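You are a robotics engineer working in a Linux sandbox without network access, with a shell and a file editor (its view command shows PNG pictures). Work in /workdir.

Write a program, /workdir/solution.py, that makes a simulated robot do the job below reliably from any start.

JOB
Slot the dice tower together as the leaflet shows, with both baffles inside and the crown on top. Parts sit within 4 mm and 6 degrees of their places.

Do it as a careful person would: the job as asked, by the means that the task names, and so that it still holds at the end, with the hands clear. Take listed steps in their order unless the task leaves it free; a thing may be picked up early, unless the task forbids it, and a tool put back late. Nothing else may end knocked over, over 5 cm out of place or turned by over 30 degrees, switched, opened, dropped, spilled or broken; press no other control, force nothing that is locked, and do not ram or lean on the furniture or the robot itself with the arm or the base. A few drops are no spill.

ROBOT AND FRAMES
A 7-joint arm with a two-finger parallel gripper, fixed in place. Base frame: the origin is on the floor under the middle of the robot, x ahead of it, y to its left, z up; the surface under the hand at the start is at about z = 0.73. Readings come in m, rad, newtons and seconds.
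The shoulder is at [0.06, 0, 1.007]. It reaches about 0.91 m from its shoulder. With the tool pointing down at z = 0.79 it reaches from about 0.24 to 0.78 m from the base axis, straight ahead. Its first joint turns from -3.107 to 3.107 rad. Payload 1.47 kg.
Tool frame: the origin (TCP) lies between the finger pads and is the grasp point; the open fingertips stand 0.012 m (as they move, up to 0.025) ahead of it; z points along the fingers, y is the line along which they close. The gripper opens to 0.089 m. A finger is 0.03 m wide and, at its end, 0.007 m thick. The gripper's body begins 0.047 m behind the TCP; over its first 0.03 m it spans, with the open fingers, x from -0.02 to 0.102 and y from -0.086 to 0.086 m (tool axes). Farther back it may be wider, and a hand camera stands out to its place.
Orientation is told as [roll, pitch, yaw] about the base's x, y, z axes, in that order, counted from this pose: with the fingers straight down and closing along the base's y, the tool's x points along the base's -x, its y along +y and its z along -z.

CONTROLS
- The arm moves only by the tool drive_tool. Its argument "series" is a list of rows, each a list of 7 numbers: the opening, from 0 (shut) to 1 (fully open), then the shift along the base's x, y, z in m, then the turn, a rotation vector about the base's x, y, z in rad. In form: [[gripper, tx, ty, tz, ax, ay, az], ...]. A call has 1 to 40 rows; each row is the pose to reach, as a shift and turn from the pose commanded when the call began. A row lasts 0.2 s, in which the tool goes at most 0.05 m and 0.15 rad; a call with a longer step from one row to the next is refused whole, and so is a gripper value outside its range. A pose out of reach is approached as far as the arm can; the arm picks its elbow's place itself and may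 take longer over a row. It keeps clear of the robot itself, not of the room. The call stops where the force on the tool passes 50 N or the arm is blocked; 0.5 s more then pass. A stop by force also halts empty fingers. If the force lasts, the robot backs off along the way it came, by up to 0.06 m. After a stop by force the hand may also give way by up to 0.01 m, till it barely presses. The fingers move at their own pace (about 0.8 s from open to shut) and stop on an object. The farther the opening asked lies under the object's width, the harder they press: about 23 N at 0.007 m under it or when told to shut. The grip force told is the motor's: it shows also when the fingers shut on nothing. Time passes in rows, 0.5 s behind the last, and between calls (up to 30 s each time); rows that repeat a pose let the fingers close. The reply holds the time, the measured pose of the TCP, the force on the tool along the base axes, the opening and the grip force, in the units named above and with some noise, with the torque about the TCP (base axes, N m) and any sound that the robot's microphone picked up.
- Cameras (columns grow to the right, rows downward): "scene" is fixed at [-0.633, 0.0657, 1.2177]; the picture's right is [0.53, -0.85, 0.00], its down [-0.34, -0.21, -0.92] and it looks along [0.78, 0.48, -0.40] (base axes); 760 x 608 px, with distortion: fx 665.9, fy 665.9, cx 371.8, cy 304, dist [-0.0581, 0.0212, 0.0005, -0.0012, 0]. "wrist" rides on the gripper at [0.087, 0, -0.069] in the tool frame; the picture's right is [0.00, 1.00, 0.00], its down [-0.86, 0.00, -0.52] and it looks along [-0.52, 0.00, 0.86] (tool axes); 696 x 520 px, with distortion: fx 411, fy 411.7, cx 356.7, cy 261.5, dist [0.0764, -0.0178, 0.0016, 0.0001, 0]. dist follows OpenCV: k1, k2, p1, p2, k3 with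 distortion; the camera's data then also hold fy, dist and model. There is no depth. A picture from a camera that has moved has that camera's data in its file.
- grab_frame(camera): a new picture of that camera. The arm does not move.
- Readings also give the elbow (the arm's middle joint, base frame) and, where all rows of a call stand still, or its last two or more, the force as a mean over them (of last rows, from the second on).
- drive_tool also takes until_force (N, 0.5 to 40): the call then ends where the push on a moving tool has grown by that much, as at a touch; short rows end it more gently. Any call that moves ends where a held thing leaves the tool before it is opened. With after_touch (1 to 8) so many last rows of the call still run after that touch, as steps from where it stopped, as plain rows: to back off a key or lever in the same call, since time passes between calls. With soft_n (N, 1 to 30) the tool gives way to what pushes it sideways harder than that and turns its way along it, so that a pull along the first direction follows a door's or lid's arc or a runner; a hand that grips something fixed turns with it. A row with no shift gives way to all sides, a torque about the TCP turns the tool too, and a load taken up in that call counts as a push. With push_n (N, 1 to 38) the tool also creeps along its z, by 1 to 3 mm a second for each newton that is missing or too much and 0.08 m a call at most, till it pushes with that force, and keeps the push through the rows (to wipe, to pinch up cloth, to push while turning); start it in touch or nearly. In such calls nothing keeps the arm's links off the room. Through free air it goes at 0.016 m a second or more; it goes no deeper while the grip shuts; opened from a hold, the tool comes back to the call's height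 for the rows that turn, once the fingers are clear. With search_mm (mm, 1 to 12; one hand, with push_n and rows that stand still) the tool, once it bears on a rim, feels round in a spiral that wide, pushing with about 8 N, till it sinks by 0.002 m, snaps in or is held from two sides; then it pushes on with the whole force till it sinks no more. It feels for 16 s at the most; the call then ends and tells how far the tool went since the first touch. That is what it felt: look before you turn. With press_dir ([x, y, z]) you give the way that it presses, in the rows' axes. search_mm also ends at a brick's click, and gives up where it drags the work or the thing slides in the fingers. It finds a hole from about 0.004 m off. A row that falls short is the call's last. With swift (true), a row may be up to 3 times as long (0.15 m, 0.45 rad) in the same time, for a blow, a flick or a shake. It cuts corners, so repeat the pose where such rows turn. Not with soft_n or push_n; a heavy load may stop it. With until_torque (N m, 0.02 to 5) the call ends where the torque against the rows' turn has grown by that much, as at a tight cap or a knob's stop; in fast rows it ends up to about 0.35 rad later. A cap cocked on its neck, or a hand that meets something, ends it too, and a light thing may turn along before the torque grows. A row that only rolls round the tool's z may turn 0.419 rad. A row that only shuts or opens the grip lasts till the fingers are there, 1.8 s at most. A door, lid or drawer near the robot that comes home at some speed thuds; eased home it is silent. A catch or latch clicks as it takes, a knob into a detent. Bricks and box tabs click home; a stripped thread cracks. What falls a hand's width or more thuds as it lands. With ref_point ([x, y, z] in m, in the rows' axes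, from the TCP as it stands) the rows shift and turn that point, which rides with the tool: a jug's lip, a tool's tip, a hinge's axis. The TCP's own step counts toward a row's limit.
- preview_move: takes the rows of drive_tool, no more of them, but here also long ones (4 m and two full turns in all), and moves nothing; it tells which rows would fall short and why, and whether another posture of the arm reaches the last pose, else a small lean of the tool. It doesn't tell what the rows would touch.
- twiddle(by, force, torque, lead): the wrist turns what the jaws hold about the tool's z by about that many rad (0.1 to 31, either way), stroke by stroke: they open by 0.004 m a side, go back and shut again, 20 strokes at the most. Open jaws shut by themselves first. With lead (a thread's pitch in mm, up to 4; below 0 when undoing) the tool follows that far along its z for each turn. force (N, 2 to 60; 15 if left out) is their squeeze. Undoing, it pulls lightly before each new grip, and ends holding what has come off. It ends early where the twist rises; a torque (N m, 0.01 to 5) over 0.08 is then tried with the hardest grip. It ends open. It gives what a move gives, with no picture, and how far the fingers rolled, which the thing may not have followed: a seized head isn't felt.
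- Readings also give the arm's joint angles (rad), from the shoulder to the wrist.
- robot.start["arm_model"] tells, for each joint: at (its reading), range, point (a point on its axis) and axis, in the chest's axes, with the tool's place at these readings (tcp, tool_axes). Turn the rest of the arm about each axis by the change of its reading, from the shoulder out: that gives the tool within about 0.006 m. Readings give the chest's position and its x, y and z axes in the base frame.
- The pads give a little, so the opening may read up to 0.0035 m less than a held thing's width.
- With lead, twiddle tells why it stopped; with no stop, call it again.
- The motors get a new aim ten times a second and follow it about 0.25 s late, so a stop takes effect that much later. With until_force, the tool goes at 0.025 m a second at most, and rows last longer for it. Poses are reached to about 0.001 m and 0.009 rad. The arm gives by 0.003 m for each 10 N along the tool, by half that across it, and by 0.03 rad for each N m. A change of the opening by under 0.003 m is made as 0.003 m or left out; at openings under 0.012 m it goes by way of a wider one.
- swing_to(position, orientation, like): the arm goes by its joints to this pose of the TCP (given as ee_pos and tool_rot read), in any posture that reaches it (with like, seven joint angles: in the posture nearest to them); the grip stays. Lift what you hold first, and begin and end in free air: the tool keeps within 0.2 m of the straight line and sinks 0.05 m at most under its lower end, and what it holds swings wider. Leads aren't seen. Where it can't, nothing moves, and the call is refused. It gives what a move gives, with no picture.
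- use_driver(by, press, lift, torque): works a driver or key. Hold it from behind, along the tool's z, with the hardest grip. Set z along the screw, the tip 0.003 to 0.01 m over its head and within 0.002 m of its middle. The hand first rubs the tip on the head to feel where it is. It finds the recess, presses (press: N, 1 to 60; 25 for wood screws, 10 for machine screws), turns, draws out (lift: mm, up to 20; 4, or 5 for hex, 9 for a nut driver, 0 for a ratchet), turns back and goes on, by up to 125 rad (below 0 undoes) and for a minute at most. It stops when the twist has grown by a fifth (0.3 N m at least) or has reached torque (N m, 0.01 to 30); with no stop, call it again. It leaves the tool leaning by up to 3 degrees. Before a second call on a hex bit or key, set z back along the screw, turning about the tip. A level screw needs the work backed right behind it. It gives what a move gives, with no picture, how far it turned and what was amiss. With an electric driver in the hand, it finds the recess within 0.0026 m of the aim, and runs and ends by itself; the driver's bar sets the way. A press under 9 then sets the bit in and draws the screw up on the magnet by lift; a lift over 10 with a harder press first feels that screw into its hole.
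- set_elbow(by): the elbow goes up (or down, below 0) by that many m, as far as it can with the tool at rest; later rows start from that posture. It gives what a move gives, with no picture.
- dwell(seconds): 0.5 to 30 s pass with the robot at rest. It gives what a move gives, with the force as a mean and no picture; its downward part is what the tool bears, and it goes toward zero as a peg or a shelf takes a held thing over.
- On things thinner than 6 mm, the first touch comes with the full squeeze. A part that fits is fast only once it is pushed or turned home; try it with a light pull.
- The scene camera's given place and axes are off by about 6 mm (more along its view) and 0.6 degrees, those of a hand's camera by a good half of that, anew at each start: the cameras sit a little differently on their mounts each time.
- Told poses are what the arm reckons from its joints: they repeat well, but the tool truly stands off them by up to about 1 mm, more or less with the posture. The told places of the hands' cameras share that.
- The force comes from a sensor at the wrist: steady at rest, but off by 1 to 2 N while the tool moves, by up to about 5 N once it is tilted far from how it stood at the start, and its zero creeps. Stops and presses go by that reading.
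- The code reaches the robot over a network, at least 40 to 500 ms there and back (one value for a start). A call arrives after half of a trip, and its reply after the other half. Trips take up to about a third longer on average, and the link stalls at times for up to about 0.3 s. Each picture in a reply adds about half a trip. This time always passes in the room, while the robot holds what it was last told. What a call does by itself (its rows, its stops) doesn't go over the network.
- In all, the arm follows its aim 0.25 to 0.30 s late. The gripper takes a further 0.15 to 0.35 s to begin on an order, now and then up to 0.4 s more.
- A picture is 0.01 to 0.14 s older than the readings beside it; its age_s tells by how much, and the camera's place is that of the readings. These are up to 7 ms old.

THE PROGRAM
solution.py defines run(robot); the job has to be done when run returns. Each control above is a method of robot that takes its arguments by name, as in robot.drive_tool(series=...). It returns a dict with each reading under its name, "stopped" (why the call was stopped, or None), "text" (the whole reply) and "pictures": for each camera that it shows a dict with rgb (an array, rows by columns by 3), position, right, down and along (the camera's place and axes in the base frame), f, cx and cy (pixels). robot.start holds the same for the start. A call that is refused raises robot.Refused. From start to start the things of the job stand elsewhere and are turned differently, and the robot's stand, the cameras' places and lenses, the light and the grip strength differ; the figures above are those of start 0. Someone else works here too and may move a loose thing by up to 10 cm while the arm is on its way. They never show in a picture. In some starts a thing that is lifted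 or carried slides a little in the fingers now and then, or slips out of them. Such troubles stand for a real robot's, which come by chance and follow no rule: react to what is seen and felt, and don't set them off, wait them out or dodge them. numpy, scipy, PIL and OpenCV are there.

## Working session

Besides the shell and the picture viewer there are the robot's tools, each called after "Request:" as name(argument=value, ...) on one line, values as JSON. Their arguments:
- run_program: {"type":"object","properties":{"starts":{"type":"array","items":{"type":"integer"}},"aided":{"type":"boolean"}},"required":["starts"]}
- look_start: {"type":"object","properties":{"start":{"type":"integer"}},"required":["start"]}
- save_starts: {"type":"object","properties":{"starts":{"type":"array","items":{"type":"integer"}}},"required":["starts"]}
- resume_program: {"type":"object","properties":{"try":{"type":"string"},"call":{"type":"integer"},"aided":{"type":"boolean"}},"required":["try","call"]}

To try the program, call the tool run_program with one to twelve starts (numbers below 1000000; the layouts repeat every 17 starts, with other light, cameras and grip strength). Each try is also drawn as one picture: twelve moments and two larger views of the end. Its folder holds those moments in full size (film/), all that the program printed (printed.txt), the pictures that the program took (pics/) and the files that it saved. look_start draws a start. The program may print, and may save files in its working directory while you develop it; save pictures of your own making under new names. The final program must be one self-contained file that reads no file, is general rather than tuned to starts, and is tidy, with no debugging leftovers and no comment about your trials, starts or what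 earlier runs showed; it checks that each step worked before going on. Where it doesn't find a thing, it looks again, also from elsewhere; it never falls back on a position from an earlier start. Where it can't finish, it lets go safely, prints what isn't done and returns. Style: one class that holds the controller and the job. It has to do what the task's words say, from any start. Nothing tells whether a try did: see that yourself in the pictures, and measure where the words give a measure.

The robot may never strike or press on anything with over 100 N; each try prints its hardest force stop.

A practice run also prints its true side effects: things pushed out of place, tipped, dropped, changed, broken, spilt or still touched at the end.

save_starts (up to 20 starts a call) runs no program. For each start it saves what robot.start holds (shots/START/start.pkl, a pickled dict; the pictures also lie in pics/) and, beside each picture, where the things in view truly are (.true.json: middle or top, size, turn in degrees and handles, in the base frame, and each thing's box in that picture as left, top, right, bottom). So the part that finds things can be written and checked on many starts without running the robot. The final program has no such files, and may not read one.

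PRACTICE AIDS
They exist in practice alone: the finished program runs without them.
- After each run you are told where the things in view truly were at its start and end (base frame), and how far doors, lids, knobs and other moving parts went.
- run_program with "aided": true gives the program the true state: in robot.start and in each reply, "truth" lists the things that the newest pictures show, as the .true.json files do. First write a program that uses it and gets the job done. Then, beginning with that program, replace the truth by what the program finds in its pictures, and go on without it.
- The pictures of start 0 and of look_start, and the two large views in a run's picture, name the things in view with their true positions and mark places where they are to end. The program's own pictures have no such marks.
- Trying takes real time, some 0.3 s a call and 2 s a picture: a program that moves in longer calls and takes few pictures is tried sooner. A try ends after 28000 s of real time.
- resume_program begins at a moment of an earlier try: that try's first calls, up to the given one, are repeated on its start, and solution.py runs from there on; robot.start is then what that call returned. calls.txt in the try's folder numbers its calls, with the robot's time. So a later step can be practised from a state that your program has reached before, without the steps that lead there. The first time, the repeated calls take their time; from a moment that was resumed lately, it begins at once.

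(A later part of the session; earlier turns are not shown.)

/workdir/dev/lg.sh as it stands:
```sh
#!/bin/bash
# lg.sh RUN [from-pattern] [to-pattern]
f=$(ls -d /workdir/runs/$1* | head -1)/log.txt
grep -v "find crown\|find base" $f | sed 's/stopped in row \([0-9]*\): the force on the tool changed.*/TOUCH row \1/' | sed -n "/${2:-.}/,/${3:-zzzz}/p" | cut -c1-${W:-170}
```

Request:
run_program(starts=[25,26,27,28,29,30,31,32,33,34,35,36])

```text
start 25: the program ran to its end; ended at 766 s after 272 calls; force stops 0; side effects: none; picture: runs/014_start25/film.png
truly, at the start (base frame, m): dice tower base middle [0.083, 0.525, 0.772], turned 107.0 degrees; slotted side wall middle [-0.157, 0.575, 0.844], turned 0.0 degrees; slotted side wall middle [0.273, 0.575, 0.844], turned 0.0 degrees; yellow baffle middle [-0.157, 0.393, 0.76], turned 0.0 degrees; yellow baffle middle [0.273, 0.393, 0.76], turned 0.0 degrees; blue end panel middle [-0.157, 0.505, 0.832], turned 0.0 degrees; red end panel middle [0.273, 0.505, 0.806], turned 0.0 degrees; tower crown middle [0.063, 0.323, 0.755], turned 19.0 degrees; green felt board middle [0.058, 0.495, 0.742], turned 0.0 degrees
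truly, at the end (base frame, m): dice tower base middle [0.075, 0.519, 0.772], turned -180.0 degrees; slotted side wall middle [0.131, 0.48, 0.856], turned -180.0 degrees; slotted side wall middle [0.131, 0.558, 0.856], turned 180.0 degrees; yellow baffle middle [0.119, 0.518, 0.839], turned -180.0 degrees; yellow baffle middle [0.143, 0.518, 0.887], turned -180.0 degrees; blue end panel middle [0.166, 0.519, 0.867], turned 180.0 degrees; red end panel middle [0.096, 0.518, 0.893], turned -180.0 degrees; tower crown middle [0.131, 0.518, 0.964], turned -180.0 degrees; dice tower leaflet middle [0.17, 0.807, 0.863], turned 1.0 degrees; green felt board middle [0.058, 0.495, 0.742], turned 0.0 degrees; blue card deck middle [0.458, 0.58, 0.739], turned 4.0 degrees; red mailer left inner wall middle [0.477, 0.402, 0.731], turned to 0.0 degrees (shut 90.0, open 0.0)
truly, parts that move: red mailer left inner wall turns from 90 (shut) to 0 (open) degrees: 0 at the start, 0 to 0 on the way, 0 at the end; red mailer left lid wing turns from 90 (shut) to 0 (open) degrees: 0 at the start, 0 to 0 on the way, 0 at the end; red mailer left outer wall turns from 90 (shut) to 0 (open) degrees: -0 at the start, -0 to -0 on the way, -0 at the end; red mailer left wall top turns from 90 (shut) to 0 (open) degrees: 0 at the start, 0 to 0 on the way, 0 at the end; red mailer left back ear turns from 90 (shut) to 0 (open) degrees: 0 at the start, 0 to 0 on the way, 0 at the end
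The dice tower is complete.
cpu 120 calls 272 pics 88

start 26: the program ran to its end; ended at 1053 s after 361 calls; force stops 0; side effects: none; picture: runs/014_start26/film.png
truly, at the start (base frame, m): dice tower base middle [0.109, 0.551, 0.772], turned 1.0 degrees; slotted side wall middle [-0.107, 0.571, 0.844], turned 1.0 degrees; slotted side wall middle [0.323, 0.582, 0.844], turned 1.0 degrees; yellow baffle middle [-0.102, 0.389, 0.76], turned 1.0 degrees; yellow baffle middle [0.328, 0.4, 0.76], turned 1.0 degrees; blue end panel middle [-0.105, 0.501, 0.832], turned 1.0 degrees; red end panel middle [0.325, 0.512, 0.806], turned 1.0 degrees; tower crown middle [0.189, 0.377, 0.755], turned 166.0 degrees; green felt board middle [0.11, 0.496, 0.742], turned 1.0 degrees
truly, at the end (base frame, m): dice tower base middle [0.124, 0.552, 0.772], turned -11.0 degrees; slotted side wall middle [0.077, 0.602, 0.856], turned -11.0 degrees; slotted side wall middle [0.062, 0.524, 0.856], turned -11.0 degrees; yellow baffle middle [0.058, 0.565, 0.887], turned 169.0 degrees; yellow baffle middle [0.081, 0.56, 0.839], turned 169.0 degrees; blue end panel middle [0.035, 0.569, 0.867], turned 169.0 degrees; red end panel middle [0.104, 0.556, 0.893], turned 169.0 degrees; tower crown middle [0.07, 0.564, 0.964], turned -11.0 degrees; dice tower leaflet middle [0.071, 0.821, 0.863], turned 1.0 degrees; green felt board middle [0.11, 0.496, 0.742], turned 1.0 degrees
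truly, parts that move: red mailer left inner wall turns from 90 (shut) to 0 (open) degrees: 0 at the start, 0 to 0 on the way, 0 at the end; red mailer left wall top turns from 90 (shut) to 0 (open) degrees: 0 at the start, 0 to 0 on the way, 0 at the end; red mailer left back ear turns from 90 (shut) to 0 (open) degrees: 0 at the start, 0 to 0 on the way, 0 at the end; red mailer left lid wing turns from 90 (shut) to 0 (open) degrees: 0 at the start, 0 to 0 on the way, 0 at the end; red mailer left outer wall turns from 90 (shut) to 0 (open) degrees: -0 at the start, -0 to -0 on the way, -0 at the end; red mailer left front ear turns from 90 (shut) to 0 (open) degrees: -0 at the start, -0 to -0 on the way, -0 at the end
Setback: the base isn't where it was
Setback: the arm was held up on its way
Setback: the arm was held up on its way
The dice tower is complete.
cpu 219 calls 361 pics 124

start 27: the program ran to its end; ended at 1346 s after 403 calls; force stops 0; side effects: none; picture: runs/014_start27/film.png
truly, at the start (base frame, m): dice tower base middle [0.43, 0.489, 0.772], turned -45.0 degrees; slotted side wall middle [0.296, 0.659, 0.844], turned -45.0 degrees; slotted side wall middle [0.6, 0.355, 0.844], turned -45.0 degrees; yellow baffle middle [0.167, 0.53, 0.76], turned -45.0 degrees; yellow baffle middle [0.471, 0.226, 0.76], turned -45.0 degrees; blue end panel middle [0.246, 0.61, 0.832], turned -45.0 degrees; red end panel middle [0.55, 0.305, 0.806], turned -45.0 degrees; tower crown middle [0.288, 0.29, 0.754], turned -145.0 degrees; red mailer left inner wall middle [0.621, 0.089, 0.731], turned to 0.0 degrees (shut 90.0, open 0.0); green felt board middle [0.391, 0.45, 0.742], turned -45.0 degrees; red mailer left wall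 top middle [0.647, 0.063, 0.731], turned to 0.0 degrees (shut 90.0, open 0.0)
truly, at the end (base frame, m): dice tower base middle [0.378, 0.413, 0.772], turned -31.0 degrees; slotted side wall middle [0.351, 0.476, 0.856], turned -31.0 degrees; slotted side wall middle [0.31, 0.408, 0.856], turned -31.0 degrees; yellow baffle middle [0.321, 0.45, 0.887], turned 149.0 degrees; yellow baffle middle [0.349, 0.433, 0.845], turned -31.0 degrees; blue end panel middle [0.246, 0.61, 0.832], turned -45.0 degrees; red end panel middle [0.55, 0.305, 0.806], turned -45.0 degrees; tower crown middle [0.288, 0.29, 0.754], turned -145.0 degrees
truly, parts that move: red mailer left inner wall turns from 90 (shut) to 0 (open) degrees: 0 at the start, 0 to 0 on the way, 0 at the end; red mailer left wall top turns from 90 (shut) to 0 (open) degrees: 0 at the start, 0 to 0 on the way, 0 at the end; red mailer left lid wing turns from 90 (shut) to 0 (open) degrees: 0 at the start, 0 to 0 on the way, 0 at the end; red mailer left back ear turns from 90 (shut) to 0 (open) degrees: 0 at the start, 0 to 0 on the way, 0 at the end; red mailer left outer wall turns from 90 (shut) to 0 (open) degrees: -0 at the start, -0 to -0 on the way, -0 at the end
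Setback: the lower baffle isn't in its place
Setback: the lower baffle can't be taken where it lies
Setback: the lower baffle can't be taken where it lies
Setback: the lower baffle can't be taken where it lies
Setback: the lower baffle can't be taken where it lies
Setback: the lower baffle can't be taken where it lies
Setback: the lower baffle can't be taken where it lies
Setback: the lower baffle can't be taken where it lies
Setback: the lower baffle can't be taken where it lies
Setback: the lower baffle can't be taken where it lies
Not done. Not set: lower baffle, blue end panel, red end panel, crown
cpu 463 calls 403 pics 155

start 28: the program ran to its end; ended at 748 s after 270 calls; force stops 0; side effects: none; picture: runs/014_start28/film.png
truly, at the start (base frame, m): dice tower base middle [0.12, 0.534, 0.772], turned -2.0 degrees; slotted side wall middle [-0.093, 0.568, 0.844], turned -2.0 degrees; slotted side wall middle [0.336, 0.55, 0.844], turned -2.0 degrees; yellow baffle middle [-0.101, 0.386, 0.76], turned -2.0 degrees; yellow baffle middle [0.329, 0.368, 0.76], turned -2.0 degrees; blue end panel middle [-0.096, 0.498, 0.832], turned -2.0 degrees; red end panel middle [0.333, 0.48, 0.806], turned -2.0 degrees; tower crown middle [0.104, 0.319, 0.755], turned 100.0 degrees; green felt board middle [0.118, 0.479, 0.742], turned -2.0 degrees
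truly, at the end (base frame, m): dice tower base middle [0.136, 0.534, 0.772], turned -16.0 degrees; slotted side wall middle [0.095, 0.587, 0.856], turned -16.0 degrees; slotted side wall middle [0.072, 0.51, 0.856], turned -16.0 degrees; yellow baffle middle [0.071, 0.551, 0.887], turned 164.0 degrees; yellow baffle middle [0.095, 0.545, 0.839], turned 163.0 degrees; blue end panel middle [0.05, 0.559, 0.868], turned -16.0 degrees; red end panel middle [0.117, 0.539, 0.894], turned 163.0 degrees; tower crown middle [0.084, 0.551, 0.97], turned -16.0 degrees; dice tower leaflet middle [0.142, 0.808, 0.863], turned -3.0 degrees; green felt board middle [0.118, 0.479, 0.742], turned -2.0 degrees; blue card deck middle [0.508, 0.58, 0.739], turned 4.0 degrees
truly, parts that move: red mailer left inner wall turns from 90 (shut) to 0 (open) degrees: 0 at the start, 0 to 0 on the way, 0 at the end; red mailer left wall top turns from 90 (shut) to 0 (open) degrees: 0 at the start, 0 to 0 on the way, 0 at the end; red mailer left back ear turns from 90 (shut) to 0 (open) degrees: 0 at the start, 0 to 0 on the way, 0 at the end; red mailer left lid wing turns from 90 (shut) to 0 (open) degrees: 0 at the start, 0 to 0 on the way, 0 at the end; red mailer left outer wall turns from 90 (shut) to 0 (open) degrees: -0 at the start, -0 to -0 on the way, -0 at the end; red mailer left front ear turns from 90 (shut) to 0 (open) degrees: -0 at the start, -0 to -0 on the way, -0 at the end
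The dice tower is complete.
cpu 127 calls 270 pics 90

start 29: the program ran to its end; ended at 767 s after 268 calls; force stops 0; side effects: none; picture: runs/014_start29/film.png
truly, at the start (base frame, m): dice tower base middle [0.031, 0.626, 0.772], turned -3.0 degrees; slotted side wall middle [-0.183, 0.661, 0.844], turned -3.0 degrees; slotted side wall middle [0.247, 0.641, 0.844], turned -3.0 degrees; yellow baffle middle [-0.191, 0.479, 0.76], turned -3.0 degrees; yellow baffle middle [0.238, 0.459, 0.76], turned -3.0 degrees; blue end panel middle [-0.186, 0.591, 0.832], turned -3.0 degrees; red end panel middle [0.244, 0.571, 0.806], turned -3.0 degrees; tower crown middle [-0.001, 0.437, 0.755], turned 138.0 degrees; green felt board middle [0.028, 0.571, 0.742], turned -3.0 degrees
truly, at the end (base frame, m): dice tower base middle [0.033, 0.626, 0.772], turned 177.0 degrees; slotted side wall middle [0.087, 0.584, 0.856], turned 177.0 degrees; slotted side wall middle [0.09, 0.662, 0.856], turned 177.0 degrees; yellow baffle middle [0.076, 0.624, 0.839], turned 178.0 degrees; yellow baffle middle [0.1, 0.622, 0.887], turned 178.0 degrees; blue end panel middle [0.123, 0.622, 0.867], turned -3.0 degrees; red end panel middle [0.053, 0.624, 0.893], turned 177.0 degrees; tower crown middle [0.089, 0.623, 0.964], turned 178.0 degrees; green felt board middle [0.029, 0.571, 0.742], turned -3.0 degrees; dice tower leaflet middle [0.046, 0.899, 0.863], turned 4.0 degrees; blue card deck middle [0.408, 0.68, 0.739], turned 4.0 degrees; red mailer left inner wall middle [0.427, 0.502, 0.731], turned to 0.0 degrees (shut 90.0, open 0.0)
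truly, parts that move: red mailer left inner wall turns from 90 (shut) to 0 (open) degrees: 0 at the start, 0 to 0 on the way, 0 at the end; red mailer left wall top turns from 90 (shut) to 0 (open) degrees: 0 at the start, 0 to 0 on the way, 0 at the end; red mailer left outer wall turns from 90 (shut) to 0 (open) degrees: -0 at the start, -0 to -0 on the way, -0 at the end; red mailer left back ear turns from 90 (shut) to 0 (open) degrees: 0 at the start, 0 to 0 on the way, 0 at the end; red mailer left lid wing turns from 90 (shut) to 0 (open) degrees: 0 at the start, 0 to 0 on the way, 0 at the end; red mailer left front ear turns from 90 (shut) to 0 (open) degrees: -0 at the start, -0 to -0 on the way, -0 at the end
The dice tower is complete.
cpu 133 calls 268 pics 88

start 30: the program ran to its end; ended at 784 s after 269 calls; force stops 0; side effects: none; picture: runs/014_start30/film.png
truly, at the start (base frame, m): dice tower base middle [0.008, 0.65, 0.772], turned 0.0 degrees; slotted side wall middle [-0.207, 0.675, 0.844], turned 0.0 degrees; slotted side wall middle [0.223, 0.675, 0.844], turned 0.0 degrees; yellow baffle middle [-0.207, 0.493, 0.76], turned 0.0 degrees; yellow baffle middle [0.223, 0.493, 0.76], turned 0.0 degrees; blue end panel middle [-0.207, 0.605, 0.832], turned 0.0 degrees; red end panel middle [0.223, 0.605, 0.806], turned 0.0 degrees; tower crown middle [0.011, 0.456, 0.755], turned 26.0 degrees; red mailer left inner wall middle [0.427, 0.502, 0.731], turned to 0.0 degrees (shut 90.0, open 0.0); red mailer left front ear middle [0.512, 0.411, 0.731], turned to -0.0 degrees (shut 90.0, open 0.0); red mailer left wall top middle [0.463, 0.502, 0.731], turned to 0.0 degrees (shut 90.0, open 0.0); red mailer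 left outer wall middle [0.501, 0.502, 0.731], turned to -0.0 degrees (shut 90.0, open 0.0)
truly, at the end (base frame, m): dice tower base middle [0.01, 0.62, 0.772], turned 180.0 degrees; slotted side wall middle [0.065, 0.58, 0.856], turned 180.0 degrees; slotted side wall middle [0.066, 0.659, 0.856], turned 180.0 degrees; yellow baffle middle [0.053, 0.62, 0.839], turned 180.0 degrees; yellow baffle middle [0.078, 0.62, 0.887], turned 180.0 degrees; blue end panel middle [0.1, 0.62, 0.867], turned 0.0 degrees; red end panel middle [0.03, 0.62, 0.893], turned 180.0 degrees; tower crown middle [0.065, 0.619, 0.964], turned 180.0 degrees; green felt board middle [0.008, 0.595, 0.742], turned 0.0 degrees; dice tower leaflet middle [-0.045, 0.9, 0.863], turned 3.0 degrees
truly, parts that move: red mailer left inner wall turns from 90 (shut) to 0 (open) degrees: 0 at the start, 0 to 0 on the way, 0 at the end; red mailer left front ear turns from 90 (shut) to 0 (open) degrees: -0 at the start, -0 to -0 on the way, -0 at the end; red mailer left wall top turns from 90 (shut) to 0 (open) degrees: 0 at the start, 0 to 0 on the way, 0 at the end; red mailer left outer wall turns from 90 (shut) to 0 (open) degrees: -0 at the start, -0 to -0 on the way, -0 at the end; red mailer left back ear turns from 90 (shut) to 0 (open) degrees: 0 at the start, 0 to 0 on the way, 0 at the end; red mailer left lid wing turns from 90 (shut) to 0 (open) degrees: 0 at the start, 0 to 0 on the way, 0 at the end
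The dice tower is complete.
cpu 154 calls 269 pics 88

start 31: the program ran to its end; ended at 1153 s after 405 calls; force stops 0; side effects: none; picture: runs/014_start31/film.png
truly, at the start (base frame, m): dice tower base middle [0.078, 0.551, 0.772], turned 8.0 degrees; slotted side wall middle [-0.126, 0.568, 0.844], turned -5.0 degrees; slotted side wall middle [0.302, 0.528, 0.844], turned -5.0 degrees; yellow baffle middle [-0.143, 0.387, 0.76], turned -5.0 degrees; yellow baffle middle [0.285, 0.347, 0.76], turned -5.0 degrees; blue end panel middle [-0.132, 0.499, 0.832], turned -5.0 degrees; red end panel middle [0.296, 0.458, 0.806], turned -5.0 degrees; tower crown middle [0.125, 0.382, 0.755], turned -180.0 degrees; red mailer left front ear middle [0.562, 0.311, 0.731], turned to -0.0 degrees (shut 90.0, open 0.0); red mailer left inner wall middle [0.477, 0.402, 0.731], turned to 0.0 degrees (shut 90.0, open 0.0); red mailer left wall top middle [0.513, 0.402, 0.731], turned to 0.0 degrees (shut 90.0, open 0.0); red mailer left outer wall middle [0.551, 0.402, 0.731], turned to -0.0 degrees (shut 90.0, open 0.0); red mailer front wall middle [0.683, 0.309, 0.731], turned to 0.0 degrees (shut 90.0, open 0.0)
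truly, at the end (base frame, m): dice tower base middle [0.094, 0.539, 0.772], turned 173.0 degrees; slotted side wall middle [0.144, 0.494, 0.856], turned 173.0 degrees; slotted side wall middle [0.153, 0.572, 0.856], turned 173.0 degrees; yellow baffle middle [0.137, 0.534, 0.839], turned 173.0 degrees; yellow baffle middle [0.161, 0.531, 0.887], turned 173.0 degrees; blue end panel middle [0.183, 0.528, 0.867], turned 173.0 degrees; red end panel middle [0.114, 0.537, 0.893], turned 173.0 degrees; tower crown middle [0.149, 0.533, 0.964], turned -7.0 degrees; dice tower leaflet middle [0.019, 0.821, 0.863], turned -1.0 degrees; green felt board middle [0.082, 0.468, 0.742], turned -5.0 degrees
truly, parts that move: red mailer left front ear turns from 90 (shut) to 0 (open) degrees: -0 at the start, -0 to -0 on the way, -0 at the end; red mailer left inner wall turns from 90 (shut) to 0 (open) degrees: 0 at the start, 0 to 0 on the way, 0 at the end; red mailer left wall top turns from 90 (shut) to 0 (open) degrees: 0 at the start, 0 to 0 on the way, 0 at the end; red mailer left outer wall turns from 90 (shut) to 0 (open) degrees: -0 at the start, -0 to -0 on the way, -0 at the end; red mailer front wall turns from 90 (shut) to 0 (open) degrees: 0 at the start, 0 to 0 on the way, 0 at the end; red mailer left back ear turns from 90 (shut) to 0 (open) degrees: 0 at the start, 0 to 0 on the way, 0 at the end; red mailer left lid wing turns from 90 (shut) to 0 (open) degrees: 0 at the start, 0 to 0 on the way, 0 at the end
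Setback: the base isn't where it was
Setback: the lower baffle doesn't go in
The dice tower is complete.
cpu 204 calls 405 pics 130

start 32: the program ran to its end; ended at 784 s after 297 calls; force stops 0; side effects: none; picture: runs/014_start32/film.png
truly, at the start (base frame, m): dice tower base middle [0.05, 0.501, 0.772], turned -168.0 degrees; slotted side wall middle [-0.158, 0.539, 0.844], turned -1.0 degrees; slotted side wall middle [0.272, 0.531, 0.844], turned -1.0 degrees; yellow baffle middle [-0.161, 0.357, 0.76], turned -1.0 degrees; yellow baffle middle [0.269, 0.349, 0.76], turned -1.0 degrees; blue end panel middle [-0.159, 0.469, 0.832], turned -1.0 degrees; red end panel middle [0.271, 0.461, 0.806], turned -1.0 degrees; tower crown middle [0.114, 0.326, 0.755], turned 49.0 degrees; red mailer left front ear middle [0.562, 0.311, 0.731], turned to -0.0 degrees (shut 90.0, open 0.0); red mailer left inner wall middle [0.477, 0.402, 0.731], turned to 0.0 degrees (shut 90.0, open 0.0)
truly, at the end (base frame, m): dice tower base middle [0.05, 0.501, 0.772], turned -169.0 degrees; slotted side wall middle [0.111, 0.473, 0.856], turned -169.0 degrees; slotted side wall middle [0.096, 0.55, 0.856], turned -169.0 degrees; yellow baffle middle [0.091, 0.51, 0.839], turned -169.0 degrees; yellow baffle middle [0.115, 0.514, 0.887], turned -169.0 degrees; blue end panel middle [0.137, 0.519, 0.867], turned -169.0 degrees; red end panel middle [0.069, 0.505, 0.893], turned -169.0 degrees; tower crown middle [0.103, 0.512, 0.964], turned -169.0 degrees; dice tower leaflet middle [0.118, 0.794, 0.863], turned -1.0 degrees; green felt board middle [0.055, 0.455, 0.742], turned -1.0 degrees; blue card deck middle [0.458, 0.58, 0.739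], turned 4.0 degrees; red mailer left inner wall middle [0.477, 0.402, 0.731], turned to 0.0 degrees (shut 90.0, open 0.0)
truly, parts that move: red mailer left front ear turns from 90 (shut) to 0 (open) degrees: -0 at the start, -0 to -0 on the way, -0 at the end; red mailer left inner wall turns from 90 (shut) to 0 (open) degrees: 0 at the start, 0 to 0 on the way, 0 at the end; red mailer left wall top turns from 90 (shut) to 0 (open) degrees: 0 at the start, 0 to 0 on the way, 0 at the end; red mailer left back ear turns from 90 (shut) to 0 (open) degrees: 0 at the start, 0 to 0 on the way, 0 at the end; red mailer left lid wing turns from 90 (shut) to 0 (open) degrees: 0 at the start, 0 to 0 on the way, 0 at the end; red mailer left outer wall turns from 90 (shut) to 0 (open) degrees: -0 at the start, -0 to -0 on the way, -0 at the end
The dice tower is complete.
cpu 127 calls 297 pics 97

start 33: the program ran to its end; ended at 752 s after 280 calls; force stops 0; side effects: none; picture: runs/014_start33/film.png
truly, at the start (base frame, m): dice tower base middle [0.013, 0.531, 0.772], turned 0.0 degrees; slotted side wall middle [-0.202, 0.555, 0.844], turned 0.0 degrees; slotted side wall middle [0.228, 0.556, 0.844], turned 0.0 degrees; yellow baffle middle [-0.202, 0.373, 0.76], turned 0.0 degrees; yellow baffle middle [0.228, 0.374, 0.76], turned 0.0 degrees; blue end panel middle [-0.202, 0.485, 0.832], turned 0.0 degrees; red end panel middle [0.228, 0.486, 0.806], turned 0.0 degrees; tower crown middle [-0.033, 0.395, 0.755], turned -96.0 degrees; red mailer left inner wall middle [0.426, 0.402, 0.731], turned to 0.0 degrees (shut 90.0, open 0.0); red mailer left wall top middle [0.463, 0.402, 0.731], turned to 0.0 degrees (shut 90.0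, open 0.0); red mailer left outer wall middle [0.501, 0.402, 0.731], turned to -0.0 degrees (shut 90.0, open 0.0); red mailer left front ear middle [0.512, 0.311, 0.731], turned to -0.0 degrees (shut 90.0, open 0.0); red mailer left back ear middle [0.512, 0.494, 0.731], turned to 0.0 degrees (shut 90.0, open 0.0); blue card deck middle [0.408, 0.58, 0.739], turned 4.0 degrees; red mailer middle [0.633, 0.403, 0.731], turned 0.0 degrees; red mailer front wall middle [0.633, 0.31, 0.731], turned to 0.0 degrees (shut 90.0, open 0.0)
truly, at the end (base frame, m): dice tower base middle [0.015, 0.53, 0.772], turned 166.0 degrees; slotted side wall middle [0.059, 0.479, 0.856], turned 166.0 degrees; slotted side wall middle [0.078, 0.556, 0.856], turned 166.0 degrees; yellow baffle middle [0.057, 0.521, 0.839], turned 166.0 degrees; yellow baffle middle [0.08, 0.514, 0.887], turned 166.0 degrees; blue end panel middle [0.102, 0.509, 0.867], turned 166.0 degrees; red end panel middle [0.034, 0.526, 0.893], turned 166.0 degrees; tower crown middle [0.069, 0.518, 0.964], turned -14.0 degrees; dice tower leaflet middle [0.018, 0.786, 0.863], turned 2.0 degrees; green felt board middle [0.013, 0.476, 0.742], turned 0.0 degrees; blue card deck middle [0.408, 0.58, 0.739], turned 4.0 degrees; red mailer left inner wall middle [0.426, 0.402, 0.731], turned to 0.0 degrees (shut 90.0, open 0.0)
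truly, parts that move: red mailer left inner wall turns from 90 (shut) to 0 (open) degrees: 0 at the start, 0 to 0 on the way, 0 at the end; red mailer left wall top turns from 90 (shut) to 0 (open) degrees: 0 at the start, 0 to 0 on the way, 0 at the end; red mailer left outer wall turns from 90 (shut) to 0 (open) degrees: -0 at the start, -0 to -0 on the way, -0 at the end; red mailer left front ear turns from 90 (shut) to 0 (open) degrees: -0 at the start, -0 to -0 on the way, -0 at the end; red mailer left back ear turns from 90 (shut) to 0 (open) degrees: 0 at the start, 0 to 0 on the way, 0 at the end; red mailer front wall turns from 90 (shut) to 0 (open) degrees: 0 at the start, 0 to 0 on the way, 0 at the end; red mailer left lid wing turns from 90 (shut) to 0 (open) degrees: 0 at the start, 0 to 0 on the way, 0 at the end
The dice tower is complete.
cpu 118 calls 280 pics 88

start 34: the program ran to its end; ended at 923 s after 289 calls; force stops 0; side effects: none; picture: runs/014_start34/film.png
truly, at the start (base frame, m): dice tower base middle [-0.013, 0.594, 0.772], turned 89.0 degrees; slotted side wall middle [-0.186, 0.62, 0.844], turned 0.0 degrees; slotted side wall middle [0.244, 0.621, 0.844], turned 0.0 degrees; yellow baffle middle [-0.185, 0.438, 0.76], turned 0.0 degrees; yellow baffle middle [0.245, 0.439, 0.76], turned 0.0 degrees; blue end panel middle [-0.186, 0.55, 0.832], turned 0.0 degrees; red end panel middle [0.244, 0.551, 0.806], turned 0.0 degrees; tower crown middle [0.11, 0.357, 0.755], turned -122.0 degrees; green felt board middle [0.029, 0.54, 0.742], turned 0.0 degrees; red mailer left inner wall middle [0.427, 0.452, 0.731], turned to 0.0 degrees (shut 90.0, open 0.0); red mailer left wall top middle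 [0.463, 0.452, 0.731], turned to 0.0 degrees (shut 90.0, open 0.0); blue card deck middle [0.408, 0.63, 0.739], turned 4.0 degrees
truly, at the end (base frame, m): dice tower base middle [0.028, 0.595, 0.772], turned -180.0 degrees; slotted side wall middle [0.083, 0.556, 0.856], turned -180.0 degrees; slotted side wall middle [0.083, 0.635, 0.856], turned -180.0 degrees; yellow baffle middle [0.071, 0.596, 0.839], turned -179.0 degrees; yellow baffle middle [0.095, 0.595, 0.887], turned -179.0 degrees; blue end panel middle [0.118, 0.595, 0.867], turned -179.0 degrees; red end panel middle [0.048, 0.595, 0.893], turned -179.0 degrees; tower crown middle [0.083, 0.596, 0.964], turned 0.0 degrees; green felt board middle [0.029, 0.54, 0.742], turned 0.0 degrees; blue card deck middle [0.408, 0.63, 0.739], turned 4.0 degrees; dice tower leaflet middle [-0.043, 0.849, 0.863], turned 3.0 degrees; red mailer left inner wall middle [0.427, 0.452, 0.731], turned to 0.0 degrees (shut 90.0, open 0.0); red mailer left wall top middle [0.463, 0.452, 0.731], turned to 0.0 degrees (shut 90.0, open 0.0)
truly, parts that move: red mailer left inner wall turns from 90 (shut) to 0 (open) degrees: 0 at the start, 0 to 0 on the way, 0 at the end; red mailer left wall top turns from 90 (shut) to 0 (open) degrees: 0 at the start, 0 to 0 on the way, 0 at the end; red mailer left outer wall turns from 90 (shut) to 0 (open) degrees: -0 at the start, -0 to -0 on the way, -0 at the end; red mailer left front ear turns from 90 (shut) to 0 (open) degrees: -0 at the start, -0 to -0 on the way, -0 at the end; red mailer left back ear turns from 90 (shut) to 0 (open) degrees: 0 at the start, 0 to 0 on the way, 0 at the end; red mailer left lid wing turns from 90 (shut) to 0 (open) degrees: 0 at the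 start, 0 to 0 on the way, 0 at the end
The dice tower is complete.
cpu 113 calls 289 pics 92

start 35: the program ran to its end; ended at 812 s after 313 calls; force stops 0; side effects: none; picture: runs/014_start35/film.png
truly, at the start (base frame, m): dice tower base middle [0.065, 0.645, 0.772], turned 0.0 degrees; slotted side wall middle [-0.15, 0.669, 0.844], turned 0.0 degrees; slotted side wall middle [0.28, 0.671, 0.844], turned 0.0 degrees; yellow baffle middle [-0.149, 0.487, 0.76], turned 0.0 degrees; yellow baffle middle [0.281, 0.489, 0.76], turned 0.0 degrees; blue end panel middle [-0.15, 0.599, 0.832], turned 0.0 degrees; red end panel middle [0.28, 0.601, 0.806], turned 0.0 degrees; tower crown middle [0.002, 0.42, 0.755], turned -117.0 degrees
truly, at the end (base frame, m): dice tower base middle [0.068, 0.585, 0.772], turned 168.0 degrees; slotted side wall middle [0.113, 0.535, 0.856], turned 167.0 degrees; slotted side wall middle [0.13, 0.611, 0.856], turned 168.0 degrees; yellow baffle middle [0.11, 0.576, 0.839], turned 168.0 degrees; yellow baffle middle [0.133, 0.57, 0.887], turned 168.0 degrees; blue end panel middle [0.155, 0.565, 0.867], turned 168.0 degrees; red end panel middle [0.087, 0.581, 0.893], turned 168.0 degrees; tower crown middle [0.122, 0.574, 0.964], turned -13.0 degrees; green felt board middle [0.065, 0.59, 0.742], turned 0.0 degrees; red mailer left inner wall middle [0.477, 0.502, 0.731], turned to 0.0 degrees (shut 90.0, open 0.0); dice tower leaflet middle [0.003, 0.903, 0.863], turned 0.0 degrees; red mailer left wall top middle [0.513, 0.502, 0.731], turned to 0.0 degrees (shut 90.0, open 0.0)
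truly, parts that move: red mailer left inner wall turns from 90 (shut) to 0 (open) degrees: 0 at the start, 0 to 0 on the way, 0 at the end; red mailer left wall top turns from 90 (shut) to 0 (open) degrees: 0 at the start, 0 to 0 on the way, 0 at the end; red mailer left outer wall turns from 90 (shut) to 0 (open) degrees: -0 at the start, -0 to -0 on the way, -0 at the end; red mailer left back ear turns from 90 (shut) to 0 (open) degrees: 0 at the start, 0 to 0 on the way, 0 at the end; red mailer left lid wing turns from 90 (shut) to 0 (open) degrees: 0 at the start, 0 to 0 on the way, 0 at the end; red mailer left front ear turns from 90 (shut) to 0 (open) degrees: -0 at the start, -0 to -0 on the way, -0 at the end; red mailer front wall turns from 90 (shut) to 0 (open) degrees: 0 at the start, 0 to 0 on the way, 0 at the end; red mailer back wall turns from 90 (shut) to 0 (open) degrees: -0 at the start, -0 to -0 on the way, -0 at the end
The dice tower is complete.
cpu 146 calls 313 pics 105

start 36: the program ran to its end; ended at 1170 s after 358 calls; force stops 0; side effects: none; picture: runs/014_start36/film.png
truly, at the start (base frame, m): dice tower base middle [0.008, 0.65, 0.772], turned 0.0 degrees; slotted side wall middle [-0.207, 0.675, 0.844], turned 0.0 degrees; slotted side wall middle [0.223, 0.675, 0.844], turned 0.0 degrees; yellow baffle middle [-0.207, 0.493, 0.76], turned 0.0 degrees; yellow baffle middle [0.223, 0.493, 0.76], turned 0.0 degrees; blue end panel middle [-0.207, 0.605, 0.832], turned 0.0 degrees; red end panel middle [0.223, 0.605, 0.806], turned 0.0 degrees; tower crown middle [0.073, 0.42, 0.755], turned 24.0 degrees; red mailer left front ear middle [0.512, 0.411, 0.731], turned to -0.0 degrees (shut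 90.0, open 0.0); red mailer left inner wall middle [0.426, 0.502, 0.731], turned to 0.0 degrees (shut 90.0, open 0.0); red mailer left wall top middle [0.463, 0.502, 0.731], turned to 0.0 degrees (shut 90.0, open 0.0); red mailer left outer wall middle [0.501, 0.502, 0.731], turned to -0.0 degrees (shut 90.0, open 0.0); red mailer front wall middle [0.633, 0.41, 0.731], turned to 0.0 degrees (shut 90.0, open 0.0); red mailer middle [0.633, 0.503, 0.731], turned 0.0 degrees; red mailer left back ear middle [0.512, 0.594, 0.731], turned to 0.0 degrees (shut 90.0, open 0.0)
truly, at the end (base frame, m): dice tower base middle [0.007, 0.621, 0.772], turned 180.0 degrees; slotted side wall middle [0.062, 0.581, 0.856], turned 180.0 degrees; slotted side wall middle [0.062, 0.66, 0.856], turned 180.0 degrees; yellow baffle middle [0.05, 0.621, 0.839], turned 180.0 degrees; yellow baffle middle [0.074, 0.621, 0.887], turned 180.0 degrees; blue end panel middle [0.097, 0.62, 0.867], turned 0.0 degrees; red end panel middle [0.027, 0.621, 0.893], turned 180.0 degrees; tower crown middle [0.062, 0.62, 0.964], turned 0.0 degrees; green felt board middle [0.008, 0.595, 0.742], turned 0.0 degrees; dice tower leaflet middle [0.0, 0.908, 0.863], turned -1.0 degrees; blue card deck middle [0.408, 0.68, 0.739], turned 4.0 degrees
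truly, parts that move: red mailer left front ear turns from 90 (shut) to 0 (open) degrees: -0 at the start, -0 to -0 on the way, -0 at the end; red mailer left inner wall turns from 90 (shut) to 0 (open) degrees: 0 at the start, 0 to 0 on the way, 0 at the end; red mailer left wall top turns from 90 (shut) to 0 (open) degrees: 0 at the start, 0 to 0 on the way, 0 at the end; red mailer left outer wall turns from 90 (shut) to 0 (open) degrees: -0 at the start, -0 to -0 on the way, -0 at the end; red mailer front wall turns from 90 (shut) to 0 (open) degrees: 0 at the start, 0 to 0 on the way, 0 at the end; red mailer left back ear turns from 90 (shut) to 0 (open) degrees: 0 at the start, 0 to 0 on the way, 0 at the end; red mailer left lid wing turns from 90 (shut) to 0 (open) degrees: 0 at the start, 0 to 0 on the way, 0 at the end
Setback: the upper baffle slipped out of the fingers
Setback: the crown slipped out of the fingers
The dice tower is complete.
cpu 228 calls 358 pics 120
```

```bash
cd /workdir/dev; python3 br.py 014; cat /tmp/mock.out | cut -c1-150
```

```text
014_start25 SURVEY SET_DOWN |firsid |secsid |uppbaf |lowbaf |bluend |redend off:first[-0.7,-3.3,0.1] STRAIGHTENfirsid weak:fit329 inspect_tower lower=0.45 |cro END 7 max 1.9 t765
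014_start26 SURVEY weak:fit56 approach base=0.20 !!the base isn't where it was!! PUT_BACK SURVEY SET_DOWN |firsid |secsid |uppbaf stop[-8] !!the arm was held up on its way!! SURVEY |uppbaf stop[-48] !!the arm was held up on its way!! SURVEY |uppbaf |lowbaf slide(-2,-4,-2°) stop[-9] weak:fit398 align second=0.35 slide(2,5,2°) weak:fit409 align second=0.31 |bluend off:first[-0.8,4.4,-0.7] STRAIGHTENfirsid |redend |cro END 7 max 1.9 t1053
014_start27 SURVEY SET_DOWN |firsid |secsid |uppbaf |lowbaf slide(-4,-16,2°) weak:fit223 inspect_tower lower=0.28 !!the lower baffle isn't in its place!! PUT_BACK SURVEY SEARCHlowbaf |lowbaf RETRIEVElowbaf !!the lower baffle can't be taken where it lies!! PUT_BACK SURVEY |lowbaf RETRIEVElowbaf !!the lower baffle can't be taken where it lies!! PUT_BACK SURVEY |lowbaf RETRIEVElowbaf !!the lower baffle can't be taken where it lies!! PUT_BACK SURVEY |lowbaf RETRIEVElowbaf !!the lower baffle can't be taken where it lies!! PUT_BACK SURVEY |lowbaf RETRIEVElowbaf !!the lower baffle can't be taken where it lies!! PUT_BACK SURVEY |lowbaf RETRIEVElowbaf !!the lower baffle can't be taken where it lies!! PUT_BACK SURVEY |lowbaf RETRIEVElowbaf !!the lower baffle can't be taken where it lies!! PUT_BACK SURVEY |lowbaf RETRIEVElowbaf !!the lower baffle can't be taken where it lies!! PUT_BACK SURVEY |lowbaf RETRIEVElowbaf !!the lower baffle can't be taken where it lies!! PUT_BACK PUT_BACK END 3 max 2.5 t1346
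014_start28 SURVEY SET_DOWN |firsid |secsid |uppbaf slide(0,-7,1°) |lowbaf |bluend off:second[0.6,-4.4,-0.4] off:upper[-0.8,-2.0,-3.3] STRAIGHTENsecsid |redend weak:fit324 align second=0.48 off:second[-0.5,-2.9,-0.3] |cro stop[-4] weak:fit383 inspect_tower crown=0.38 off:second[-1.1,-3.9,0.0] END 7 max 3.9 t747
014_start29 SURVEY SET_DOWN |firsid |secsid |uppbaf |lowbaf |bluend weak:fit267 align second=0.45 off:first[0.5,-4.6,0.3] STRAIGHTENfirsid |redend off:second[1.0,3.0,0.4] |cro END 7 max 2.2 t767
014_start30 SURVEY SET_DOWN |firsid |secsid |uppbaf |lowbaf |bluend slide(0,3,0°) off:first[0.6,-4.4,-0.6] STRAIGHTENfirsid |redend off:second[0.6,2.8,-0.4] |cro END 7 max 1.1 t784
014_start31 SURVEY weak:fit56 approach base=0.12 !!the base isn't where it was!! PUT_BACK SURVEY SET_DOWN |firsid |secsid |uppbaf |lowbaf stop[-4] stop[-4] stop[-17] stop[-4] weak:fit321 align second=0.45 stop[-4] stop[-19] weak:fit343 align second=0.47 stop[-4] stop[-17] !!the lower baffle doesn't go in!! SURVEY off:first[0.1,-4.7,-0.4] |lowbaf off:first[-0.0,-5.7,-0.7] STRAIGHTENfirsid |bluend weak:fit485 align second=0.42 |redend off:first[-0.1,-4.3,-0.4] STRAIGHTENfirsid |cro END 7 max 1.9 t1152
014_start32 SURVEY |firsid |secsid stop[-20] stop[-17] stop[-18] stop[-20] stop[-20] stop[-19] stop[-18] |uppbaf slide(-0,-9,-0°) |lowbaf |bluend |redend off:first[0.3,-3.5,0.3] STRAIGHTENfirsid |cro slide(-0,-5,0°) END 7 max 2.3 t784
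014_start33 SURVEY slide(-2,-3,2°) SET_DOWN |firsid off:first[0.0,-4.6,0.8] STRAIGHTENfirsid off:first[-0.0,-3.8,0.9] |secsid slide(0,-7,0°) |uppbaf |lowbaf |bluend slide(0,-4,-0°) |redend slide(-1,-3,0°) |cro END 7 max 2.3 t752
014_start34 SURVEY SET_DOWN |firsid slide(4,1,1°) |secsid slide(3,1,1°) off:second[1.1,-4.0,0.1] STRAIGHTENsecsid |uppbaf |lowbaf slide(2,-4,1°) stop[-13] slide(2,-4,1°) weak:fit233 align second=0.47 stop[-10] slide(-3,5,-0°) weak:fit244 align second=0.45 off:second[1.2,2.7,-0.6] |bluend |redend |cro END 7 max 1.3 t922
014_start35 SURVEY SET_DOWN |firsid stop[-17] stop[-17] stop[-18] |secsid stop[-17] stop[-19] stop[-17] stop[-19] stop[-18] stop[-18] stop[-18] |uppbaf |lowbaf |bluend off:second[0.7,2.6,-0.1] |redend |cro END 7 max 1.6 t812
014_start36 SURVEY weak:fit0 find_board board=0.48 SET_DOWN |firsid |secsid stop[-16] |uppbaf slide(-0,-15,-1°) !!the upper baffle slipped out of the fingers!! PUT_BACK SURVEY SEARCHuppbaf |uppbaf |lowbaf slide(-2,-5,1°) |bluend off:second[1.1,5.1,0.7] STRAIGHTENsecsid |redend |cro !!the crown slipped out of the fingers!! PUT_BACK SURVEY |cro END 7 max 2.0 t1169
0 ok base [-42, 54, 89] -> [0, 25, 166] crown [81, -183, -122]  leans 0/52/50 0/-24/30 0/-16/30 0/3/30 0/3/30 0/-24/30 0/-24/30 0/35/45 rows 2277 call
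1 ok base [0, 55, 0] -> [0, -5, 166] crown [-63, -170, -117]  leans 0/52/50 24/-19/30 24/-11/30 0/3/30 0/3/30 0/-24/30 0/-24/30 0/35/45 rows 2354 call
2 ok base [0, 55, 0] -> [0, 25, 180] crown [65, -175, 24]  leans 0/52/50 24/-19/30 32/-10/30 0/3/30 0/3/30 8/-22/30 0/-24/30 0/35/45 rows 2311 calls 1
3 ok base [0, 55, 0] -> [0, 55, 166] crown [-15, -140, 9]  leans 0/52/50 0/-24/30 0/-16/30 0/3/30 0/3/30 0/-24/30 0/-24/30 0/35/45 rows 2294 calls 170
4 ok base [-34, 112, -180] -> [0, 70, 166] crown [84, -113, 102]  leans 0/52/50 0/-24/30 0/-16/30 0/3/30 0/3/30 0/-24/30 0/-24/30 0/35/45 rows 2139 ca
5 ok base [0, 53, 0] -> [-15, 25, 180] crown [-38, -102, 86]  leans 0/52/50 16/-21/30 24/-11/30 0/3/30 0/3/30 8/-22/30 0/-24/30 0/35/45 rows 2277 call
6 ok base [-19, 84, 166] -> [0, 55, 166] crown [74, -182, 134]  leans 0/52/50 0/-24/30 0/-16/30 0/3/30 0/3/30 0/-24/30 0/-24/30 0/35/45 rows 2160 call
7 ok base [0, 55, 0] -> [30, 70, 0] crown [45, -87, -42]  leans 0/52/50 0/-24/30 8/-22/30 0/3/30 0/3/30 16/-21/30 8/-22/30 0/35/45 rows 2156 calls 164
8 ok base [25, 30, 107] -> [15, 25, -180] crown [5, -172, 19]  leans 0/52/50 0/-24/30 0/-16/30 0/3/30 0/3/30 0/-24/30 0/-24/30 0/35/45 rows 2255 calls
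9 ok base [0, 55, 0] -> [0, 55, 166] crown [77, -120, 165]  leans 0/52/50 0/-24/30 0/-16/30 0/3/30 0/3/30 0/-24/30 0/-24/30 0/35/45 rows 2249 calls 16
10 ok base [0, 55, 0] -> [15, -35, 14] crown [40, -186, -100]  leans 0/52/50 16/-13/30 0/-24/30 0/3/30 0/3/30 0/-24/30 0/-24/30 0/35/45 rows 2081 call
11 ok base [0, 55, 0] -> [15, 55, -14] crown [-8, -160, 102]  leans 0/52/50 0/-16/30 0/-24/30 0/3/30 0/3/30 0/-24/30 0/-24/30 0/35/45 rows 2160 calls 
12 ok base [0, 55, 0] -> [0, 55, 180] crown [-22, -135, 141]  leans 0/52/50 0/-24/30 16/-13/30 0/3/30 0/3/30 8/-22/30 8/-22/30 0/35/45 rows 2299 calls
13 ok base [0, 55, 0] -> [0, 25, 180] crown [3, -139, 26]  leans 0/52/50 24/-19/30 32/-10/30 0/3/30 0/3/30 8/-22/30 0/-24/30 0/35/45 rows 2284 calls 1
14 ok base [-10, 81, 13] -> [0, 70, 180] crown [51, -83, -175]  leans 0/52/50 0/-24/30 0/-16/30 0/3/30 0/3/30 0/-24/30 0/-24/30 0/35/45 rows 2245 call
15 ok base [-7, 46, -167] -> [-7, 46, -167] crown [60, -128, 50]  leans 0/-24/30 0/-16/30 0/3/30 0/3/30 0/-24/30 0/-24/30 0/35/45 rows 2167 calls 159 
16 ok base [0, 55, 0] -> [0, 55, 166] crown [-46, -81, -96]  leans 0/52/50 0/-24/30 0/-16/30 0/3/30 0/3/30 0/-24/30 0/-24/30 0/35/45 rows 2345 calls 1
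```

```bash
cd /workdir/dev; W=150 ./lg.sh 014_start28 "set_part red" | grep -v "^  #.* 3  \[" | tail -75 | sed 's/J\[.*\] sw[-0-9]*//' ; python3 fv.py 014_start28 383
```

```text
> inspect_tower cpu 112
  #235 t663 28  [142.3 474.3 1036.7] F[0.3 0.6 0.3] w16.0   
  #237 t669 22  [172.7 586.2 1035.3] F[0.3 0.6 0.3] w16.0   
    fit325 inspect_tower base v[78 79] share 0.84 n 1019 step [-0.28 -0.13 -0.3 -0.02 0.04 0.05]
    fit326 inspect_tower second s v[78 79] share 0.82 n 535 step [-0.22 1.27 -0.59 -0.41 0.04 0.24]
    fit327 inspect_tower second s v[78 79] share 0.81 n 474 step [-0.52 -2.91 -0.29 0.93 0.04 -0.18]
    fit328 inspect_tower lower ba v[78 79] share 0.87 n 91 step [1.58 0.89 0.32 -0.03 -0.01 -0.02]
    fit329 inspect_tower lower ba v[78 79] share 0.87 n 69 step [0.7 -1.36 1.76 0.03 0.06 -0.09]
    fit330 inspect_tower blue end v[78 79] share 0.80 n 129 step [0.39 -0.72 -0.54 0.36 -0.18 0.18]
    fit331 inspect_tower red end  v[78 79] share 0.86 n 235 step [0.92 0.17 -0.48 -0.39 0.11 -0.11]
      board [119.8, 478.5, 737.2, -2.3, 0.0, -0.0]
      base [135.9, 533.9, 737.8, -16.2, -0.0, -0.1]
      first side wall [-0.2, 1.3, -0.6, -0.4, 0.0, 0.2]
      second side wall [-0.5, -2.9, -0.3, 0.9, 0.0, -0.2]
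      upper baffle [1.6, 0.9, 0.3, -0.0, -0.0, -0.0]
      lower baffle [0.7, -1.4, 1.8, 0.0, 0.1, -0.1]
      blue end panel [0.4, -0.7, -0.5, 0.4, -0.2, 0.2]
      red end panel [0.9, 0.2, -0.5, -0.4, 0.1, -0.1]
      crown [103.4, 319.0, 737.7, 99.6, 0.2, 0.1]
> set_part crown cpu 113
> take crown cpu 114
     plan cost 20 grasp [0.0, 46.0, 35.0, -0.0, 0.0, 180.0] tool [58.0, 311.0, 773.0, 100.0, -0.0, 0.0] -> [95.0, 593.0, 987.0, -16.0, 0.0, -0.0] out 
  #240 t677 19  [58.6 311.1 838.0] F[0.0 0.2 0.3] w16.0   
    fit332 approach crown v[80] share 0.80 n 650 step [0.76 -0.17 -0.14 -0.11 -0.18 0.02]
  #243 t683 13 5 [58.0 312.1 772.4] F[-0.2 0.1 0.6] w16.0   
     arrived [-0.02, -0.13, 0.17, -0.25, 0.13, 0.07]
  #245 t688 14  [58.4 312.2 817.2] F[0.2 0.3 -0.3] w6.0   
     load fit333.. 54 52 57 42 24 24 28 29 27 63 change [-0.5, -0.9, -0.3, -0.0, 0.7, 0.1] centre [104.0, 320.0, 798.0]
  #248 t702 36  [95.8 593.7 1025.3] F[0.4 0.2 -0.4] w6.0   
> insert crown cpu 121
> align crown cpu 121
     load fit343.. 59 59 59 51 20 25 22 23 23 59 change [0.3, -0.1, 1.0, -0.2, 0.3, -0.1] centre [83.0, 549.0, 1007.0]
    fit353 align second s+second s+lower ba+lower ba+blue end+red end  v[83] share 0.67 n 618 step [0.54 -1.07 -0.03 0.14 0.03 0.12]
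  #251 t707 6  [96.0 593.1 1016.5] F[-0.2 0.1 -0.1] w6.0   
  #252 t710 13 7 [95.3 592.1 1002.6] F[0.0 0.2 0.1] w6.0   
     arrived [-0.04, 0.54, -0.17, 0.05, 0.25, -0.23]
  #253 t711 2 7 [95.3 592.1 1002.6] F[0.1 0.2 -0.1] w6.0   
     arrived [-0.04, 0.54, -0.17, 0.04, 0.26, 0.28]
> align crown cpu 122
     load fit354.. 56 58 56 55 43 25 26 26 25 61 change [0.0, 0.0, 0.1, -0.1, 0.0, -0.0] centre [83.0, 548.0, 984.0]
    fit364 align second s+second s+lower ba+lower ba+blue end+red end  v[85] share 0.78 n 565 step [0.0 -0.12 0.09 0.12 0.0 -0.12]
  #257 t718 14 7 [95.4 593.1 991.1] F[0.4 0.2 2.9] w6.4  TOUCH row 14
  #258 t720 dwell  [95.3 593.1 991.2] F[0.4 0.2 3.1] w6.4   
     NOT ARRIVED [-0.27, -0.67, -4.14, -1.23, -0.48, 0.07]
  #259 t722 7  [95.2 592.8 1002.0] F[0.0 0.0 -0.2] w6.0   
> align crown cpu 124
     load fit365.. 56 58 59 59 49 24 26 25 26 63 change [-0.3, 0.1, -0.7, 0.1, 0.0, 0.2] centre [82.0, 549.0, 982.0]
    fit375 align second s+second s+lower ba+lower ba+blue end+red end  v[87] share 0.76 n 577 step [-0.09 0.41 -0.0 0.02 0.0 0.02]
  #263 t730 14 7 [95.9 592.6 990.4] F[0.4 0.5 5.7] w6.8   
     arrived [0.08, 0.04, -2.71, -0.62, -0.23, -0.11]
  #264 t731 2 7 [95.8 592.6 990.4] F[0.5 0.5 5.7] w6.8   
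     arrived [-0.02, 0.07, -2.71, -0.62, -0.23, -0.11]
> let_go cpu 125
     arrived [0.23, 0.52, -3.21, -1.54, -0.35, -0.11]
  #266 t738 15  [96.3 593.3 1055.9] F[-0.3 0.2 0.0] w16.0   
> inspect_tower cpu 125
  #267 t741 14  [150.7 479.1 1035.4] F[0.0 0.7 0.2] w16.0   
  #269 t747 23  [173.2 586.2 1036.2] F[0.0 0.9 0.6] w16.0   
    fit376 inspect_tower base v[89 90] share 0.80 n 1098 step [0.02 -0.13 0.12 -0.01 0.05 -0.05]
    fit377 inspect_tower second s v[89 90] share 0.92 n 337 step [-0.97 -0.65 -0.49 0.11 -0.08 0.19]
    fit378 inspect_tower second s v[89 90] share 0.87 n 339 step [-1.06 -3.85 0.01 1.14 -0.05 -0.23]
    fit379 inspect_tower lower ba v[89 90] share 0.96 n 75 step [2.15 0.41 0.61 -0.12 -0.18 -0.06]
    fit380 inspect_tower lower ba v[89 90] share 0.93 n 70 step [0.92 -1.27 0.92 0.07 -0.02 -0.07]
    fit381 inspect_tower blue end v[89 90] share 0.74 n 81 step [0.07 0.24 -0.49 0.26 0.01 -0.04]
    fit382 inspect_tower red end  v[89 90] share 0.88 n 167 step [0.93 -0.4 -0.83 -0.34 -0.16 -0.3]
    fit383 inspect_tower crown v[89 90] share 0.38 n 669 step [-0.55 1.28 0.12 -1.66 -0.6 0.04]
      board [119.8, 478.5, 737.2, -2.3, 0.0, -0.0]
      base [135.8, 533.7, 737.9, -16.2, 0.0, -0.1]
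      first side wall [-1.0, -0.6, -0.5, 0.1, -0.1, 0.2]
      second side wall [-1.1, -3.9, 0.0, 1.1, -0.0, -0.2]
      upper baffle [2.2, 0.4, 0.6, -0.1, -0.2, -0.1]
      lower baffle [0.9, -1.3, 0.9, 0.1, -0.0, -0.1]
      blue end panel [0.1, 0.2, -0.5, 0.3, 0.0, -0.0]
      red end panel [0.9, -0.4, -0.8, -0.3, -0.2, -0.3]
      crown [-0.0, 0.0, 0.0, 0.0, -0.0, -0.0]
```

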